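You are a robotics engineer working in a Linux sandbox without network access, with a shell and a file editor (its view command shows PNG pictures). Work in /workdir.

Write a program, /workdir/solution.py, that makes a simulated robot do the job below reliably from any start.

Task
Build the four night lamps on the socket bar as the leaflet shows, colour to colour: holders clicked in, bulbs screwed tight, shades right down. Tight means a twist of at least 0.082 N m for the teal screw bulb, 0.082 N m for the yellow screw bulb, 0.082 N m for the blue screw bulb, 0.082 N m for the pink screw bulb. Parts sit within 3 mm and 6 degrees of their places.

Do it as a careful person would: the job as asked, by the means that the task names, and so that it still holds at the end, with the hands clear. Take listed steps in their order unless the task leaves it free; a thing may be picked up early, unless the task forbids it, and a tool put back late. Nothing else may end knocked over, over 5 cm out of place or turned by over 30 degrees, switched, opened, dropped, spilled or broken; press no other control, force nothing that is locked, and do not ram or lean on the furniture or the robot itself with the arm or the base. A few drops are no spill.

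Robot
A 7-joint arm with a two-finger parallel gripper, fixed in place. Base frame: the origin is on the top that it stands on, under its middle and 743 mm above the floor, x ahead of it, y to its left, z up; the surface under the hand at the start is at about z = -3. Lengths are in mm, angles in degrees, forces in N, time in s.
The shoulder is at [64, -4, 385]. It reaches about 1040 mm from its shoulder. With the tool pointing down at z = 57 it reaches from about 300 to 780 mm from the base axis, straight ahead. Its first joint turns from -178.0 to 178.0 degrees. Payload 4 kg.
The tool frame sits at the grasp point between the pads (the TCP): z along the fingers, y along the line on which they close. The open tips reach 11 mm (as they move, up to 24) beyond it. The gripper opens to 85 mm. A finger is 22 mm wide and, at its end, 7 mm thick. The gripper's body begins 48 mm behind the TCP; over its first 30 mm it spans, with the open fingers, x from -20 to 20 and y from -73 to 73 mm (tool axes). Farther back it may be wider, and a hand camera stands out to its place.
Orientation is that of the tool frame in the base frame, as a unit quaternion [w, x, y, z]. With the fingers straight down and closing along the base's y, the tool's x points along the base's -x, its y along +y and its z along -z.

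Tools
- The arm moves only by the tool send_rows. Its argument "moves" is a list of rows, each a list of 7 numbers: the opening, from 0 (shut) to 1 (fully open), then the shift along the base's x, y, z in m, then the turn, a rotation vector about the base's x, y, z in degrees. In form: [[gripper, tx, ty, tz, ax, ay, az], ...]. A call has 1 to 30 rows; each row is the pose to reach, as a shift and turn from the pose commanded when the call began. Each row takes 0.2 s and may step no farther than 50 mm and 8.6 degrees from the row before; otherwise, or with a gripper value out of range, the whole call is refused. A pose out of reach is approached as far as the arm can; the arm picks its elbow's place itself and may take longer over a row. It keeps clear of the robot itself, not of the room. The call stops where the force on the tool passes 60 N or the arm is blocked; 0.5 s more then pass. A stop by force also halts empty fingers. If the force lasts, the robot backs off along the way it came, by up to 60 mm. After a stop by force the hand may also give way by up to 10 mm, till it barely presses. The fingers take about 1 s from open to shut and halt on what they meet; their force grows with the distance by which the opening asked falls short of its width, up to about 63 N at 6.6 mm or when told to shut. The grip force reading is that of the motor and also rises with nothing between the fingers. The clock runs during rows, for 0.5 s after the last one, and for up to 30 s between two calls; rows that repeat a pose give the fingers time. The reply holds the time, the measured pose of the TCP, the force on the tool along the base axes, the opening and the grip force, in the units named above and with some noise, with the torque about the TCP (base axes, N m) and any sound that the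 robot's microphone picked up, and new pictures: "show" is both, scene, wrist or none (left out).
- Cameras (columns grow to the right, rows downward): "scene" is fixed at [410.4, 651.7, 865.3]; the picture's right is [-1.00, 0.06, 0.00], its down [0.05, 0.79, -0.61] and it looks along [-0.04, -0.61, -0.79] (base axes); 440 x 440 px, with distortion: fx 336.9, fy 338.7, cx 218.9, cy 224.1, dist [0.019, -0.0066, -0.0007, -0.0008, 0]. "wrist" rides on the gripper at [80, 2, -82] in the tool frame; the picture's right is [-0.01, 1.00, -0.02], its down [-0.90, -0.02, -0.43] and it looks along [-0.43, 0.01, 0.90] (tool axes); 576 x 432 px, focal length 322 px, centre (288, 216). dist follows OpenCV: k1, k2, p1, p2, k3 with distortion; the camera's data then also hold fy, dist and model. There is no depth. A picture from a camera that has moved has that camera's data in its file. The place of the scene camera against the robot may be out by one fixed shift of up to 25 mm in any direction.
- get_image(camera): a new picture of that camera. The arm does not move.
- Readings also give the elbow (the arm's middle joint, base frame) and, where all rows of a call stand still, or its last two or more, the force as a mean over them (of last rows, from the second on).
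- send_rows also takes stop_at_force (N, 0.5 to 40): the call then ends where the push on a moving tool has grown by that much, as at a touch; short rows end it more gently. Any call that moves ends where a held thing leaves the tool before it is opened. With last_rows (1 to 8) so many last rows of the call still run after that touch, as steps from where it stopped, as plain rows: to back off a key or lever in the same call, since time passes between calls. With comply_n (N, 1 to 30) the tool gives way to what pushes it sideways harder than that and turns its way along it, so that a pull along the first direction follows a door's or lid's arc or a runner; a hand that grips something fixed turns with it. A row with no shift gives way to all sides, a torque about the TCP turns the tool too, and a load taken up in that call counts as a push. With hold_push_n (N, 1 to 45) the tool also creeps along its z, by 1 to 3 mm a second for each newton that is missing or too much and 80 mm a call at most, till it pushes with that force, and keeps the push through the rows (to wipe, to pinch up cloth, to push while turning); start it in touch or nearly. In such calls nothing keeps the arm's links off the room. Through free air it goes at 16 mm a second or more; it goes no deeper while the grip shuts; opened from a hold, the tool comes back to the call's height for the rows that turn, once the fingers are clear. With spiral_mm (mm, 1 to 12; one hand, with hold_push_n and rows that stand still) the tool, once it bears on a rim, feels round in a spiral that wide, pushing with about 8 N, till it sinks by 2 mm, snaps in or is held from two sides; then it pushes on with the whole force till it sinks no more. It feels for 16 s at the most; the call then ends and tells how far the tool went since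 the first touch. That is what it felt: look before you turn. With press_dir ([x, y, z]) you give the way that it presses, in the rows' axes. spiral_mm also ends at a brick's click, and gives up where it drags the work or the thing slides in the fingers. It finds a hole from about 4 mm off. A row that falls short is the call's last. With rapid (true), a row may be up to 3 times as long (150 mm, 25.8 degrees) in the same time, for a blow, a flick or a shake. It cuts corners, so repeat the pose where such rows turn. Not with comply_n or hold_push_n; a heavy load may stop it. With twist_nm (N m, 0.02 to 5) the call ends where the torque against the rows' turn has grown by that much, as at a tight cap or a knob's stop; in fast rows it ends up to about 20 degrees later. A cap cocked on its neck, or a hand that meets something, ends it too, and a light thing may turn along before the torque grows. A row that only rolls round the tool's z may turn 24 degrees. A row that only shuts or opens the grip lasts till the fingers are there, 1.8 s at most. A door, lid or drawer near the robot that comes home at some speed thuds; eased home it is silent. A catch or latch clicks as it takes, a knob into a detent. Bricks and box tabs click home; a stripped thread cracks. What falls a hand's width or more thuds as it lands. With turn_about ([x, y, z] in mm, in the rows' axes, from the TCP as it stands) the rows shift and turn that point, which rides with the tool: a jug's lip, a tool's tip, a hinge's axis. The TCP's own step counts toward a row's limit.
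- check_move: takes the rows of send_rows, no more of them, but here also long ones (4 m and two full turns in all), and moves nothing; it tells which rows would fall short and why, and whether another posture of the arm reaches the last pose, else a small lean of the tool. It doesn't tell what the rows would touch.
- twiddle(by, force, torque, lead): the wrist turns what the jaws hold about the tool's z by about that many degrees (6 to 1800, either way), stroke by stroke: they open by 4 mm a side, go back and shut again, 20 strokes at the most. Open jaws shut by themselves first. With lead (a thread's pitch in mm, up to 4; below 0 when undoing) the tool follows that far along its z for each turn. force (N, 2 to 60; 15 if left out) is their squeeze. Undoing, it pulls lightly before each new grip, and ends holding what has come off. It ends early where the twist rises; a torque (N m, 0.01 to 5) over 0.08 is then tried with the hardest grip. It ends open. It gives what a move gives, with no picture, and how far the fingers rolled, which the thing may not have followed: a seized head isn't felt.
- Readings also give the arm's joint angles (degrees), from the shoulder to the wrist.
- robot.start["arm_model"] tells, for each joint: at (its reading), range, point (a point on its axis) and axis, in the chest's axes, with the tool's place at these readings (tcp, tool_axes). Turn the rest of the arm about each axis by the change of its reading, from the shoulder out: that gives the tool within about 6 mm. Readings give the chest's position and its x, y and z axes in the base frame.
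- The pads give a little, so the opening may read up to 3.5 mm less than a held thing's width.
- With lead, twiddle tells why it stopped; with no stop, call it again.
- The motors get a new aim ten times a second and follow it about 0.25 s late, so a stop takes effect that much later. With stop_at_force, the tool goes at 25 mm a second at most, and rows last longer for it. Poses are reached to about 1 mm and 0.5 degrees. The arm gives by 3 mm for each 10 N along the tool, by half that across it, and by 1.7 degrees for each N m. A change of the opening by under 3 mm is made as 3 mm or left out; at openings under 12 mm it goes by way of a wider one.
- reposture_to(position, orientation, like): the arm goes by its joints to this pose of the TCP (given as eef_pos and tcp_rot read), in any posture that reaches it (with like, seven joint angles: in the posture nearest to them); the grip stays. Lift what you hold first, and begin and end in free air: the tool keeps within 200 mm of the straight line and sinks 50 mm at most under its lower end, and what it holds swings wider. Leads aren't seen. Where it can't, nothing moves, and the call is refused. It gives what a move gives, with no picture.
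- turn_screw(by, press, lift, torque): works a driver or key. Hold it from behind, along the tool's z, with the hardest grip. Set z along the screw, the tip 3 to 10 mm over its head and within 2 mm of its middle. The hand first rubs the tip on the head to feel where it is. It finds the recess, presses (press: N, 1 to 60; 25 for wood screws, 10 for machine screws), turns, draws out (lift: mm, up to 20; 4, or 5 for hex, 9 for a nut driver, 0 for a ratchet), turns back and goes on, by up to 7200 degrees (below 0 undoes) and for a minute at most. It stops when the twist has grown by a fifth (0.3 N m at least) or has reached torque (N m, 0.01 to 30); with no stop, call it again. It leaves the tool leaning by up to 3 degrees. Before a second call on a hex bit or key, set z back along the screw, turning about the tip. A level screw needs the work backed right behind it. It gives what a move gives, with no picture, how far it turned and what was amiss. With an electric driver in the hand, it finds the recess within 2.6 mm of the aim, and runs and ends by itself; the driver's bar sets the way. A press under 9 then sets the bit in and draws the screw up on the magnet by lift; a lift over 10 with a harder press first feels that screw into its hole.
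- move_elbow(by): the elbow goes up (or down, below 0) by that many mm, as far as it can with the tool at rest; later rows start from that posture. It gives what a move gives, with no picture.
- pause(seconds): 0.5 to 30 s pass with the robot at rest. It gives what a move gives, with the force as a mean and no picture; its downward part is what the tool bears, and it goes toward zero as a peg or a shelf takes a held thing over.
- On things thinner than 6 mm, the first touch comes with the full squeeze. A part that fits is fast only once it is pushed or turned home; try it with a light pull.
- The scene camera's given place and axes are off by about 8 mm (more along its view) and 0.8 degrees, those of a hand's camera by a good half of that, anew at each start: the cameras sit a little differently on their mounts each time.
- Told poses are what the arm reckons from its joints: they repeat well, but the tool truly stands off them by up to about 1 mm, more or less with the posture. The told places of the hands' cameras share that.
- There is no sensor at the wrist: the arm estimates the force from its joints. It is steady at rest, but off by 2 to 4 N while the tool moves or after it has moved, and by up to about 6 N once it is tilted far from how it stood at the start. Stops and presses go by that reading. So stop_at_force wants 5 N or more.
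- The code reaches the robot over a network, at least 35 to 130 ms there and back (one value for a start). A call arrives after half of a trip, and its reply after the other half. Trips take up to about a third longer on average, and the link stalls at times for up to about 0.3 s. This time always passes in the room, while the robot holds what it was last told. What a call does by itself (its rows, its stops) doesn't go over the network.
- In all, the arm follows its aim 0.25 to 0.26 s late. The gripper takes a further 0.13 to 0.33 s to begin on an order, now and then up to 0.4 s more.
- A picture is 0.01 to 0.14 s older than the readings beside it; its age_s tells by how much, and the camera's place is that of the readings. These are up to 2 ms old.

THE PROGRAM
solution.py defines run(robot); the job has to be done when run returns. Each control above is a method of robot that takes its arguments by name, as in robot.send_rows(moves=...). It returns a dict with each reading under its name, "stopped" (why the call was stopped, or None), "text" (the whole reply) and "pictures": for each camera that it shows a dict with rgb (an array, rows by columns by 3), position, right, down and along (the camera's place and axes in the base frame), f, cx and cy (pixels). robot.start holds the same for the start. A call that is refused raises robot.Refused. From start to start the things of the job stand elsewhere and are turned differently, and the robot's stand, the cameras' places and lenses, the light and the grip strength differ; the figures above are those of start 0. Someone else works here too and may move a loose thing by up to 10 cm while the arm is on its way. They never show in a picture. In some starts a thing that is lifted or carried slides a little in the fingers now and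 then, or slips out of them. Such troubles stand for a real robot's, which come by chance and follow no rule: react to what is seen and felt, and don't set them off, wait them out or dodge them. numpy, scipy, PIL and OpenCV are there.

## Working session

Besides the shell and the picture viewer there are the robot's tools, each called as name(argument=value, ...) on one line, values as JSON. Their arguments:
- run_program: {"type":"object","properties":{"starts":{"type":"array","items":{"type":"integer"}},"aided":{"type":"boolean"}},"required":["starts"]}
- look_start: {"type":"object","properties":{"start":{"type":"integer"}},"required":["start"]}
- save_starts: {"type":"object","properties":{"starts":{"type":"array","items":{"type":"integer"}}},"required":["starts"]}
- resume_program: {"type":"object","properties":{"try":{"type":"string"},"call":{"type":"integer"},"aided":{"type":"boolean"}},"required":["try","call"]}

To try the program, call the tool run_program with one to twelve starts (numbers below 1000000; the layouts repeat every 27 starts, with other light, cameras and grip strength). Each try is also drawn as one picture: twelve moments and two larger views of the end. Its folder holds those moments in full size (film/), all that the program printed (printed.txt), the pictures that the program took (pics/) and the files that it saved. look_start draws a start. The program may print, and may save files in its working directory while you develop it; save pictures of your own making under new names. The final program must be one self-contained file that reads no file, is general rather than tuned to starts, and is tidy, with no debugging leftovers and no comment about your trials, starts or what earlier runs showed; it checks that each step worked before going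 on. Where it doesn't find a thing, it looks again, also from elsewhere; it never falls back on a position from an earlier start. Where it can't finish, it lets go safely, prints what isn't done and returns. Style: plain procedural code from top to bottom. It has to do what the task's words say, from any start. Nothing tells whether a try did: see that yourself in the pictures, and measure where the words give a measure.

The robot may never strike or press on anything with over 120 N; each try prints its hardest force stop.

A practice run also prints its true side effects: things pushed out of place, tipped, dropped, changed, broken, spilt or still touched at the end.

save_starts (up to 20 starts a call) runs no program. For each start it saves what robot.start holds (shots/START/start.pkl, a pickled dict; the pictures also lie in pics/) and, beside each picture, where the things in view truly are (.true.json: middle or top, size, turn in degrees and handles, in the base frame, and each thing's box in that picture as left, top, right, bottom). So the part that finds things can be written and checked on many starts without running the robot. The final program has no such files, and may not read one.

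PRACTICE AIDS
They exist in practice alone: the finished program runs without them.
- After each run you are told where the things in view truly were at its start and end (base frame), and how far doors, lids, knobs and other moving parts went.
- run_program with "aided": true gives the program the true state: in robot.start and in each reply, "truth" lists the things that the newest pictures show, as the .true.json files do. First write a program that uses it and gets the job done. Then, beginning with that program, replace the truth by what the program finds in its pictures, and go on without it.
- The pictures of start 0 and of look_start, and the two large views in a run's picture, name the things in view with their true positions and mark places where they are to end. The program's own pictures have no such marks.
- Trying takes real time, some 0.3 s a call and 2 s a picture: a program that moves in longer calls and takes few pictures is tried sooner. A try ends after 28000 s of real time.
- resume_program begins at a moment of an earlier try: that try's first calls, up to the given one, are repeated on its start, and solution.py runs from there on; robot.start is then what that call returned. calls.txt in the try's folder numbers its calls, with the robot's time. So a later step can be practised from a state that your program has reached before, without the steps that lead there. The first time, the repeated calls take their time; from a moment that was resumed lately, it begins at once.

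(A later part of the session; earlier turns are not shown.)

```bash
    if reply["stopped"] and distance(w["tool"], pick) > 2:
        raise Setback("the fingers met something")
    set_opening(w, width - SQUEEZE[thing[0]])
    send(w, [w["aim"]])
    if not width - 4 < w["gap"] < width + 3.5:
        raise Setback("the fingers did not close on it squarely")
    w["held"], w["in_hand"] = thing, inverse(pick) @ frame
    w["in_hand"][:3, 3] += (inverse(w["tool"]) @ pick)[:3, 3] * (1, 0, 1)
    if slide(w, shifted(w["aim"], APPROACH * UP), 8)["stopped"]:
        raise Setback("it did not come up")
    agree(w)


def let_go(w, opening, rise=APPROACH):
    """Opens the fingers where they are and draws them up."""
    if w["held"]:
        w["at"][w["held"]], w["held"] = w["tool"] @ w["in_hand"], None
    set_opening(w, min(opening, WIDE))
    agree(w)
    slide(w, shifted(w["aim"], rise * UP))
    agree(w)


def lay_down(w, put):
    """Sets the held part down on the table, by touch."""
    travel(w, shifted(put, 25 * UP))
    unloaded = w["force"]
    if slide(w, put, 3, stop_at_force=9)["stopped"]:
        ease_off(w, unloaded)
    let_go(w, w["gap"] + 10)


def height_left(w):
    """How far the held part still is above its home."""
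    return (w["tool"] @ w["in_hand"] - home(w, w["held"]))[2, 3]


def over_home(w, yaw, height):
    """The tool pose that has the held part so far above its home."""
    return home(w, w["held"]) @ pose(height * UP, turn(UP * yaw)) @ inverse(w["in_hand"])


def line_up(w, yaw):
    """Looks at the socket and at how the part sits in the fingers, then holds it just over the socket."""
    thing, clear = w["held"], CLEAR[w["held"][0]] * w["scale"]
    asides = np.array([far * heading(a) for far in (1, 30, 60) for a in range(0, 360, 45)])
    tools = shifted(np.tile(over_home(w, yaw, clear + 25), (len(asides), 1, 1)), asides)
    parts = (tools @ w["in_hand"])[:, :3, 3]
    sight = unit(parts[0] - (tools[0] @ w["mount"])[:3, 3])
    backdrop = np.linalg.norm(np.cross(socket(w, thing[1])[:3, 3] + 10 * UP - parts, sight), axis=1)
    costs = strain(tools) + np.linalg.norm(asides, axis=1) / 40 + np.maximum(0, 55 - backdrop) / 10
    travel(w, tools[np.argmin(costs + 20 * (total_room(w, tools, w["gap"], surroundings(w)) < 8))])
    shot = picture(w)
    sit_in_hand(w, shot)
    follow_bar(w, [shot])
    goal, lamp = over_home(w, yaw, 0), [(kind, thing[1]) for kind in KINDS]
    if arm_room(w, [goal], w["gap"], surroundings(w, lamp)) < 1 or not within_reach(w, [goal]):
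        raise Setback("it has slid too far in the fingers")
    if send(w, paced([w["aim"], shifted(goal, (clear + 20) * UP), shifted(goal, (clear + 4) * UP)], 10))["stopped"]:
        raise Setback("it did not get over the socket")
    agree(w)


def sit_in_hand(w, shot):
    """Checks by a picture whether the held part has slid, and notes where to."""
    thing, tool = w["held"], shot["tool"]
    views = [(shot, labels_for(w, shot, thing))]
    _, as_it_was = fit(w, views, thing, tool @ w["in_hand"], (0.05, 0.2, 0.05, 0, 0, 0), (0, 0), tool[:3, :3])
    frame, agreement = fit(w, views, thing, tool @ w["in_hand"], (3, 0.3, 3, 0, 1, 0), axes=tool[:3, :3])
    LOG(w, "in hand", as_it_was, agreement, (inverse(tool) @ frame - w["in_hand"])[:3, 3], turn_between(w["in_hand"], inverse(tool) @ frame)); ERR(w, thing, tool @ w["in_hand"]); ERR(w, thing, frame)  #DEV
    if agreement > max(0.35, as_it_was + 0.1):
        w["in_hand"] = inverse(tool) @ frame


def set_in(w, yaw):
    """Lowers the held part into its place, feeling for the way in, and lets go; a holder is pressed home first."""
    kind = w["held"][0]
    for twist in (0, 6, -6, 12, -12) if kind == "holder" else (0, 0, 0):
        line_up(w, yaw + twist)
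        unloaded, w["heard"] = w["force"], ""
        slide(w, over_home(w, yaw + twist, SET_DOWN[kind]), 4 if kind == "shade" else 2.5, stop_at_force=10)
        LOG(w, "lowered", height_left(w), w["force"] - unloaded)  #DEV
        if is_holding(w) and height_left(w) > SET_DOWN[kind] + 6:
            send(w, [w["aim"]] * 5, hold_push_n=10, spiral_mm=5, press_dir=[0, 0, -1])
            LOG(w, "spiralled", height_left(w), w["force"] - unloaded)  #DEV
        if not is_holding(w):
            raise Setback("it slipped out of the fingers")
        if height_left(w) < SET_DOWN[kind] + 9:
            if kind == "holder":
                press(w, unloaded)
            ease_off(w, unloaded)
            let_go(w, w["gap"] + RELEASE[kind])
            return
        slide(w, shifted(w["aim"], (CLEAR[kind] * w["scale"] + 20 - height_left(w)) * UP))
        agree(w)
    raise Setback("it does not go in")


def press(w, unloaded):
    """Pushes the held holder down till it clicks."""
    for push in (25, 45):
        if "snap" not in w["heard"]:
            send(w, [w["aim"]] * 8, hold_push_n=push, press_dir=[0, 0, -1])
    LOG(w, "pressed", height_left(w), w["force"] - unloaded, w["heard"])  #DEV
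    if "snap" in w["heard"] or (w["force"] - unloaded)[2] > 38:
        w["fast"].add(w["held"])


def press_again(w, thing):
    """Takes a holder that stands in its socket by the neck and presses it home."""
    frame = w["at"][thing]
    plan = workable(w, thing, plans(w, thing, frame, frame, building_grips(w, "holder"), 1))
    if not plan:
        raise Setback("no room for the fingers")
    pick, _, width, opening = plan
    travel(w, shifted(pick, APPROACH * UP), opening)
    if slide(w, pick, 5, stop_at_force=12)["stopped"]:
        raise Setback("the fingers met something")
    unloaded = w["force"]
    set_opening(w, width - SQUEEZE["holder"])
    w["held"], w["in_hand"], w["heard"] = thing, inverse(w["tool"]) @ frame, ""
    press(w, unloaded)
    ease_off(w, unloaded)
    let_go(w, opening)


def twist_on(w, point):
    """The torque that the tool bears about the upright through a point."""
    return w["reply"]["wrist_torque"][2] + np.cross(w["tool"][:3, 3] - point, w["force"])[2] / 1000


def screw_in(w, thing):
    """Turns a bulb stroke by stroke with a light grip, till it twice holds against more than the twist asked for."""
    width, axis = WIDTH["bulb"] * w["scale"], home(w, thing)[:3, 3]
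    for stroke in strokes(w, thing)[:20]:
        legs = route(w, w["aim"], shifted(stroke[0], APPROACH * UP), width + 16)
        if legs and within_reach(w, sum(legs, []), stroke, stroke[::-1]):
            break
    else:
        raise Setback("no room to turn it")
    travel(w, shifted(stroke[0], APPROACH * UP), width + 16)
    if slide(w, stroke[0], 5, stop_at_force=12)["stopped"]:
        raise Setback("the fingers met something")
    sweep, held_against = 5 * (len(stroke) - 1), 0
    sinking = list(shifted(np.array(stroke), np.outer(np.linspace(0.5, 0.5 + PITCH * sweep / 360, len(stroke)), -UP)))
    for turned in range(0, 1500, sweep):
        set_opening(w, width - 3.2 - max(0, turned - 800) / 250)
        if send(w, [w["aim"]] + paced(sinking, 10) + sinking[-1:] * 2)["stopped"]:
            raise Setback("the stroke was stopped")
        twist = twist_on(w, axis)
        set_opening(w, width + 9)
        send(w, [w["aim"]])
        twist -= twist_on(w, axis)
        LOG(w, "stroke", turned + sweep, "twist %.3f" % twist)  #DEV
        held_against = held_against + 1 if twist > 1.4 * TIGHT else 0
        if held_against == 2:
            w["fast"].add(thing)
            break
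        send(w, paced(stroke[::-1], 10))
    let_go(w, width + 12)
    w["at"][thing] = home(w, thing)


def bring(w, thing):
    """Sets a loose part in its place; if it lies too awkwardly for that, lays it down handier."""
    frame = w["at"][thing]
    plan = workable(w, thing, plans_to_build(w, thing, frame))
    direct = plan is not None
    plan = plan or plan_to_move(w, thing)
    if not plan:
        raise Setback("there is no way to grip it")
    pick, put, width, opening = plan
    take(w, thing, pick, width, opening)
    if direct:
        set_in(w, bearing((inverse(home(w, thing)) @ put @ w["in_hand"])[:3, 0]))
    else:
        lay_down(w, put)


def is_holding(w):
    return w["gap"] > w["opening"] + 1.5


def recover(w):
    """After a setback: puts down what the fingers still hold, and gets them clear."""
    if w["held"] and is_holding(w):
        slide(w, raised(w["aim"], w["aim"][2, 3] + 30))
        agree(w)
        spot, part = free_spot(w, w["held"]), w["aim"] @ w["in_hand"]
        rotation = turn(UP * (bearing(spot - SHOULDER) - bearing(part[:3, 3] - SHOULDER))) @ part[:3, :3]
        lay_down(w, resting(w, w["held"][0], rotation, spot) @ inverse(w["in_hand"]))
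    elif w["held"]:
        fallen, w["held"] = w["held"], None
        w["at"][fallen] = pose((*w["tool"][:2, 3], w["table"] + 20), LYING[0])
    if w["gap"] < WIDE - 5:
        let_go(w, w["gap"] + 10 * is_holding(w))
    if w["bar lost"]:
        shots = survey(w)
        follow_bar(w, shots, find_bar(w, shots)[0])


# ---------------------------------------------------------------- the job

def is_built(w, thing):
    """Whether a part was last seen in its place and, unless it is a shade, was felt to be fast."""
    if thing not in w["at"]:
        return False
    offset = inverse(home(w, thing)) @ w["at"][thing]
    if thing[0] == "shade":
        sits = abs(wrap(bearing(offset[:3, 0]), 90)) < 4 and angle_between(offset[:3, 2], UP) < 4
    else:
        sits = thing in w["fast"]
    return sits and np.linalg.norm(offset[:3, 3]) < 2.6


def name(thing):
    return "%s %s" % (COLOURS[thing[1]], thing[0])


def build(w, thing, rounds):
    """Looks at a part and does what it still needs, till it is seen to be built in."""
    for left in range(rounds, -1, -1):
        try:
            LOG(w, "=====", name(thing), left)  #DEV
            if w["upset"]:
                recover(w)
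                w["upset"] = False
            inspect(w, thing)
            if is_built(w, thing) or not left:
                return
            w["fast"].discard(thing)
            if thing[0] == "shade" or not at_socket(w, thing):
                bring(w, thing)
            elif thing[0] == "holder":
                press_again(w, thing)
            else:
                screw_in(w, thing)
        except (Setback, w["robot"].Refused) as setback:
            print("%s: %s" % (name(thing), setback))
            LOG(w, "SETBACK", setback)  #DEV
            w["upset"] = True


def new_world(robot):
    w = {"robot": robot, "heard": "", "held": None, "opening": WIDE, "at": {}, "fast": set(), "scale": 1.0,
         "table": 0.0, "white": np.full(3, 200.0), "fixtures": stand(), "bar lost": False, "upset": False}
    note(w, robot.start)
    w["aim"] = w["tool"]
    w["mount"] = w["told mount"] = inverse(w["tool"]) @ camera_pose(robot.start["pictures"]["wrist"])
    return w


def run(robot):
    w = new_world(robot)
    get_bearings(w)
    for step, kind in enumerate(KINDS):
        ready = [(kind, colour) for colour in w["order"] if step == 0 or is_built(w, (KINDS[step - 1], colour))]
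        ready.sort(key=lambda thing: w["at"].get(thing, pose())[2, 2] > 0.7)
        for thing in ready * 2:
            if not is_built(w, thing):
                build(w, thing, 5)
    undone = [name(thing) for thing in itertools.product(KINDS, w["order"]) if not is_built(w, thing)]
    view(w, w["at"][BAR][:3, 3], angle_between(SIGHTS, UP) / 20, 360)
    FINAL(w)  #DEV
    print("Not done: " + ", ".join(undone) if undone else "All four lamps are built.")
E
python3 - <<'E'
s=open('/workdir/src/15_things.py').read()
a=s.index('# For each part: its width')
s=s[:a]+'''# For each part: its width in the fingers, its two ends along z, and in how many turns it fits its place.
WIDTH = {"holder": 28.8, "bulb": 26.0, "shade": 56.0}
ENDS = {"holder": (-35.0, 18.0), "bulb": (-37.7, 18.4), "shade": (-32.0, 32.0)}
SYMMETRY = {"holder": 2, "bulb": 36, "shade": 4}

# Its height over the table in the rack, and over the bar when it is home.
IN_RACK = {"holder": 44.7, "bulb": 46.7}
HOME = {"holder": 17.8, "bulb": 56.6, "shade": 47.3}

# How far above its home it is clear of the lamp, and to where it is lowered.
CLEAR = {"holder": 17.5, "bulb": 17.0, "shade": 60.0}
SET_DOWN = {"holder": 3.0, "bulb": 4.5, "shade": -0.5}

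# By how much the fingers are told to close on it, and by how much they open to let it go.
SQUEEZE = {"holder": 8.0, "bulb": 6.0, "shade": 6.0}
RELEASE = {"holder": 14.0, "bulb": 12.0, "shade": 14.0}


'''
s=s.replace('PIN_OFFSET = 8.0\n','BAR_HEIGHT, PIN_OFFSET, PITCH = 32.0, 8.0, 2.9\n').replace('((-195, -40, -32), (195','((-195, -40, -BAR_HEIGHT), (195')
open('/workdir/src/15_things.py','w').write(s)
s=open('/workdir/src/10_base.py').read()
s=s.replace('AMPLE = 30.0\n','AMPLE = 30.0\nAPPROACH = 45.0\n').replace('UP = np.array([0.0, 0.0, 1.0])\n','TIGHT = 0.082\nUP = np.array([0.0, 0.0, 1.0])\n')
open('/workdir/src/10_base.py','w').write(s)
s=open('/workdir/src/45_looking.py').read()
s=s.replace('''def picture(w):''','''SIGHTS = np.array([UP] + [turn(slant * heading(a)) @ UP for slant in (14, 28, 42) for a in range(0, 360, 30)])


def picture(w):''')
open('/workdir/src/45_looking.py','w').write(s)
s=open('/workdir/src/30_space.py').read()
s=s.replace('''def route(w, goal, gap):
    """The lowest free way to a pose, as legs: up, across and down."""
    start, obstacles = w["aim"], surroundings(w)''','''def route(w, start, goal, gap):
    """The lowest free way between two poses, as legs: up, across and down."""
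    obstacles = surroundings(w)''')
s=s.replace('''def arc(w, start, goal):''','def arc(start, goal):').replace('arc(w, high_start','arc(high_start')
s=s.replace('''    wound = w["joints"][4] + w["joints"][6]
    a[5] = wound + wrap(a[5] - wound)
    b[5] = wrap(b[5] + posture(goal)[2][0]) - posture(goal)[2][0]
''','''    for polar, twist in zip((a, b), posture([start, goal])[2]):
        polar[5] = wrap(polar[5] + twist) - twist
''')
s=s.replace('''def surroundings(w, without=()):''','''def stand():
    """The robot's own foot, and the pole on it."""
    return [block(pose(), (-100, -135, -20), (135, 220, 115)), block(pose(), (-95, 140, 0), (-5, 230, 1200), True)]


def surroundings(w, without=()):''')
open('/workdir/src/30_space.py','w').write(s)
s=open('/workdir/src/40_motion.py').read()
s=s.replace('''def within_reach(w, path):
    """Asks the arm whether it can follow a path from where it stands."""
    picks = np.unique(np.linspace(0, len(path) - 1, 28).round().astype(int))
    try:
        answer = w["robot"].check_move(moves=as_rows(w, [path[i] for i in picks]))
    except w["robot"].Refused:
''','''def within_reach(w, *paths):
    """Asks the arm whether it can follow paths, one after the other, from where it stands."""
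    stride = sum(map(len, paths)) // (29 - len(paths)) + 1
    try:
        answer = w["robot"].check_move(moves=as_rows(w, [tool for path in paths for tool in path[::-stride][::-1]]))
    except w["robot"].Refused:
        import traceback; LOG(w, traceback.format_exc()[-200:])  #DEV
''')
open('/workdir/src/40_motion.py','w').write(s)
E
cat > dev/devlog.py <<'E'


import pickle as _pk, time as _tm
_T0=_tm.time(); _N=[0]; _F=[None]
def _out(*a):
    if _F[0] is None: _F[0]=open('log.txt','w'); np.set_printoptions(suppress=True,linewidth=250)
    print(*a,file=_F[0],flush=True)
def LOG(w,*a):
    if a and isinstance(a[0],str) and a[0]=='send':
        r=w['reply']
        _out('    . t%.0f n%d'%(r['time_s'],a[1]),a[2] or '',r['eef_pos'],'e',np.round(w['tool'][:3,3]-w['aim'][:3,3],1),'J',[int(j) for j in w['joints']],'F',r['force'],'T',r['wrist_torque'][2],'g%.1f'%w['opening'],r['finger_gap'],r['gripper_force'],r.get('heard') or '',r['stopped'] or '')
    else:
        _out('  # [%.0f|%.0f|%.0f|p%d]'%(w['reply']['time_s'] if 'reply' in w else 0,_tm.time()-_T0,_tm.process_time(),_N[0]),*[np.round(x,2) if isinstance(x,(np.ndarray,float)) else x for x in a])
def KEEP(w,reply):
    _N[0]+=1
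    c={k:v for k,v in reply['pictures']['wrist'].items()}
    c['rgb']=cv2.imencode('.png',c['rgb'])[1]
    _pk.dump(dict(cam=c,truth=reply.get('truth'),tool=w['tool'],gap=w['gap'],time=w['reply']['time_s'],state={k:v for k,v in w.items() if k not in('robot','reply','truth','bare')}),open('p%03d.pkl'%_N[0],'wb'))
    w['truth']={**w.get('truth',{}),**{x['name']:x for x in reply.get('truth') or [] if 'size' in x}}
_NAME={'holder':'plug-in holder','bulb':'screw bulb','shade':'mini shade'}; _OFF={'holder':8.5,'bulb':9.7,'shade':0,'bar':16}
def _tn(t): return 'socket bar' if t[0]=='bar' else COLOURS[t[1]]+' '+_NAME[t[0]]
def ERR(w,t,f=None):
    x=w.get('truth',{}).get(_tn(t)); f=w['at'][t] if f is None else f
    if x: _out('      ERR',t,'at',f[:3,3].round(),'err',np.round(place(f,(0,0,-_OFF[t[0]]*w['scale']))-x['centre'],1),'tilt %.1f/%d'%(angle_between(f[:3,2],UP),x['tilt']),'yawerr %.1f'%wrap(bearing(f[:3,0])-x['yaw'],90 if t[0]=='shade' else 180) if t[0]!='bulb' else '')
    elif t!=BAR: _out('      AT',t,f[:3,3].round(),'tilt %.1f'%angle_between(f[:3,2],UP))
def FINAL(w):
    LOG(w,'FINAL')
E
cat > dev/build.py <<'E'
import glob,sys,re
src=''.join(open(f).read() for f in sorted(glob.glob('/workdir/src/[0-9]*.py')))
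if 'final' in sys.argv: src=''.join(l for l in src.splitlines(True) if '#DEV' not in l)
else:
    src+=open('/workdir/dev/devlog.py').read()
    for f in sys.argv[1:]: src+='\n'+open(f).read()
open('/workdir/solution.py','w').write(src); compile(src,'solution.py','exec'); print(len(src.splitlines()),'lines')
E
python3 dev/build.py; python3 dev/t8.py | grep -o '[hbs][0-9]:[0-9.]* e[^|]*s[0-9.]*' | cut -c1-40; python3 dev/t7.py 2>&1 | tail -3
```

```text
1519 lines
b0:0.75 e2 da-4 s2.0
b0:0.86 e1 da-4 s2.0
s3:0.71 e2 da0 s2.0
h1:0.80 e1 da-5 s2.0
b0:0.71 e6 da18 s2.0
b0:0.70 e1 da9 s2.0
s2:0.72 e2 da0 s1.9  s3:0.72 e2 da0 s2.0
    return np.asarray(points, float) @ a[:3, :3].T + a[:3, 3]
                                       ~^^^^^^^^
TypeError: tuple indices must be integers or slices, not tuple
```

```bash
cd /workdir; ls; wc -l src/*.py dev/*.py; cat src/10_base.py src/15_things.py
```

```text
dev
pics
runs
shots
solution.py
src
start0
view
  118 src/10_base.py
   78 src/15_things.py
  189 src/20_sight.py
  209 src/25_finding.py
  189 src/30_space.py
   95 src/40_motion.py
  187 src/45_looking.py
  150 src/50_grips.py
  277 src/60_job.py
    7 dev/build.py
   33 dev/collect.py
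   20 dev/data.py
   27 dev/devlog.py
   49 dev/h.py
   46 dev/lib0.py
   19 dev/mont.py
   14 dev/s2.py
   21 dev/survey.py
   20 dev/t1.py
   16 dev/t2.py
   20 dev/t3.py
   12 dev/t4.py
   33 dev/t5.py
   15 dev/t6.py
   29 dev/t7.py
   27 dev/t8.py
    8 dev/t9.py
 1908 total
"""Builds the four night lamps on the socket bar: holders, then bulbs, then shades.

Lengths are in mm and angles in degrees. A pose is a 4 x 4 matrix in the base frame.
All that is known about the robot and the table lives in one dict, called w.
"""
import itertools

import cv2
import numpy as np
from numpy.lib.stride_tricks import sliding_window_view
from scipy.spatial.transform import Rotation

COLOURS = ("teal", "yellow", "blue", "pink")
KINDS = ("holder", "bulb", "shade")
TIGHT = 0.082
UP = np.array([0.0, 0.0, 1.0])

# The labels that a pixel can get, and their ranges of hue and saturation.
TEAL, YELLOW, BLUE, PINK, WOOD, WHITE, TABLE, OTHER, HIDDEN = range(9)
HUES = ((TABLE, 95, 190, 0.075, 0.28), (WOOD, 5, 48, 0.2, 1), (TEAL, 164, 208, 0.38, 1),
        (YELLOW, 36, 62, 0.54, 1), (BLUE, 214, 262, 0.38, 1), (PINK, 315, 358, 0.4, 1))
BAR, RACK = ("bar", WHITE), ("rack", WOOD)

# Leeways for fits: a loose part, a standing one, a thing flat on the table, and the bar as a camera target.
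LOOSE = (10, 10, 10, 25, 25, 25)
UPRIGHT = (10, 10, 10, 0, 0, 0)
FLAT = (10, 10, 0, 0, 0, 5)
CALIBRATING = (20, 20, 20, 0, 0, 5, 0.1, 6, 6, 6, 0.5, 0.5, 0.5)

MAP_STEP = 5.0
MAP_CELLS = np.dstack(np.meshgrid(np.arange(-600, 1100, MAP_STEP), np.arange(-900, 1100, MAP_STEP))).astype(np.float32)

# The robot.
SHOULDER = np.array([60.0, 0.0, 385.0])
UPPER_ARM, FOREARM, HAND = 420.8, 314.3, 309.5
NEAREST, FARTHEST = 252.0, 728.0
WIDE = 85.0
AMPLE = 30.0
APPROACH = 45.0
FINGERS_DOWN = np.diag([1.0, -1.0, -1.0])


class Setback(Exception):
    """A step did not work; whoever catches this looks again and tries anew."""


# ---------------------------------------------------------------- geometry

def unit(v):
    v = np.asarray(v, float)
    return v / np.maximum(np.linalg.norm(v, axis=-1, keepdims=True), 1e-9)


def heading(angle):
    return np.array([np.cos(np.radians(angle)), np.sin(np.radians(angle)), 0.0])


def bearing(v):
    return np.degrees(np.arctan2(v[1], v[0]))


def wrap(angle, period=360.0):
    return (angle + period / 2) % period - period / 2


def turn(vector):
    return cv2.Rodrigues(np.radians(np.asarray(vector, float)))[0]


def turn_between(a, b):
    """The rotation vector, in base axes, that leads from pose a to pose b."""
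    return Rotation.from_matrix(b[:3, :3] @ a[:3, :3].T).as_rotvec(degrees=True)


def angle_between(a, b):
    return np.degrees(np.arccos(np.clip(np.sum(unit(a) * unit(b), axis=-1), -1, 1)))


def swing(a, b):
    """The shortest rotation that lays direction a on direction b."""
    return turn(unit(np.cross(a, b)) * angle_between(a, b))


def pose(position=(0, 0, 0), rotation=None):
    result = np.eye(4)
    result[:3, 3] = position
    if rotation is not None:
        result[:3, :3] = rotation
    return result


def inverse(a):
    return np.linalg.inv(a)


def shifted(a, shift):
    result = a.copy()
    result[..., :3, 3] += shift
    return result


def turned_about(a, point, vector):
    rotation = turn(vector)
    return pose(point - rotation @ point, rotation) @ a


def place(a, points):
    return np.asarray(points, float) @ a[:3, :3].T + a[:3, 3]


def distance(a, b):
    return np.linalg.norm(a[:3, 3] - b[:3, 3])


def blend(a, b, share):
    return pose(a[:3, 3] + share * (b[:3, 3] - a[:3, 3]), turn(share * turn_between(a, b)) @ a[:3, :3])


# ---------------------------------------------------------------- the things, at their usual size
# A thing is named by (kind, label). A part's frame lies in the middle of its coloured body, with z up as it
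# is built in and a holder's x through its pins. The bar's frame lies on its top, the rack's on the table.

def lathe(*profile):
    return np.array([radius * heading(a) + height * UP for radius, height in profile for a in range(0, 360, 10)])


def cuboid(low, high):
    return np.array(list(itertools.product(*zip(low, high))), float)


def wall(side):
    """One side of a shade: a stack of sticks with round ends."""
    post = lathe((5.1, -26.7), (5.1, 31))[::3]
    return np.vstack([post + (27.2, 22.9, 0), post + (-27.2, 22.9, 0)]) @ turn(UP * side)


SOCKETS = (-144.0, -48.0, 48.0, 144.0)
RING, RING_HOLE = lathe((30, 0)), lathe((21, 0))
BAR_HEIGHT, PIN_OFFSET, PITCH = 32.0, 8.0, 2.9
THREAD = lathe((7.5, -18), (7, -34), (3, -37.7))

# What the things take up, as boxes or the cylinders that fill them.
BOXES = {
    "holder": (((-14.4, -14.4, -17.6), (14.4, 14.4, 18)), ((-19.4, -19.4, -6.4), (19.4, 19.4, -2.5)),
               ((-10, -10, -35), (10, 10, -17.6))),
    "bulb": (((-13, -13, -15), (13, 13, 18.4)), ((-7, -7, -37.7), (7, 7, -15))),
    "shade": (((-32, -32, -32), (32, 32, 32)),),
    "bar": (((-195, -40, -BAR_HEIGHT), (195, 40, 0)),),
    "rack": (((-80, -125, 0), (80, 125, 9)), ((17, -118, 9), (67, 118, 27)), ((-62, -118, 9), (-22, 118, 25))),
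}

# What shows in a thing's colour, as convex pieces.
SHAPES = {
    "holder": [lathe((13.5, -17.6), (14.4, -16.7), (14.4, -6.4)), lathe((14.4, -2.5), (14.4, 16.4), (13.1, 18)),
               lathe((18.9, -6.4), (19.4, -5.9), (19.4, -3), (18.9, -2.5))],
    "bulb": [lathe((7.5, -18.5), (13, -9.6), (13, 7), (12, 11.5), (9.8, 15), (5.9, 17.5), (0, 18.4))],
    "shade": [cuboid((-26, -26, -26.7), (26, 26, 31))] + [wall(side) for side in (0, 90, 180, 270)],
    "bar": [cuboid(*BOXES["bar"][0]) * (1, 1, 0)],
    "rack": [cuboid(*box) for box in BOXES["rack"]],
}

# A carried part as balls (x, y, z, radius).
BALLS = {
    "holder": np.array([(0, 0, 6, 18), (0, 0, -5, 20), (0, 0, -26, 12)], float),
    "bulb": np.array([(0, 0, 6, 14), (0, 0, -9, 14), (0, 0, -30, 9)], float),
    "shade": np.array([(*corner, 21) for corner in cuboid((-17, -17, -17), (17, 17, 17))]),
}

# The ways a part may rest, each with a leeway and how likely it is, and the width of its blob in a picture.
LYING = [turn(UP * a) @ turn((0, 90, 0)) for a in range(0, 360, 45)]
RESTS = {
    "holder": [(np.eye(3), UPRIGHT, 1.1), (np.eye(3), LOOSE, 1), (FINGERS_DOWN, LOOSE, 0.9)]
    + [(rest, LOOSE, 1) for rest in LYING],
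    "bulb": [(np.eye(3), UPRIGHT, 1.2), (np.eye(3), LOOSE, 1)] + [(rest, LOOSE, 1) for rest in LYING],
    "shade": [(turn(UP * a), LOOSE, 1) for a in (0, 30, 60)] + [(rest, LOOSE, 0.88) for rest in LYING[:4]],
}
BLOB_SIZES = {"holder": (20, 52), "bulb": (14, 48), "shade": (40, 115)}

# For each part: its width in the fingers, its two ends along z, and in how many turns it fits its place.
WIDTH = {"holder": 28.8, "bulb": 26.0, "shade": 56.0}
ENDS = {"holder": (-35.0, 18.0), "bulb": (-37.7, 18.4), "shade": (-32.0, 32.0)}
SYMMETRY = {"holder": 2, "bulb": 36, "shade": 4}

# Its height over the table in the rack, and over the bar when it is home.
IN_RACK = {"holder": 44.7, "bulb": 46.7}
HOME = {"holder": 17.8, "bulb": 56.6, "shade": 47.3}

# How far above its home it is clear of the lamp, and to where it is lowered.
CLEAR = {"holder": 17.5, "bulb": 17.0, "shade": 60.0}
SET_DOWN = {"holder": 3.0, "bulb": 4.5, "shade": -0.5}

# By how much the fingers are told to close on it, and by how much they open to let it go.
SQUEEZE = {"holder": 8.0, "bulb": 6.0, "shade": 6.0}
RELEASE = {"holder": 14.0, "bulb": 12.0, "shade": 14.0}
```

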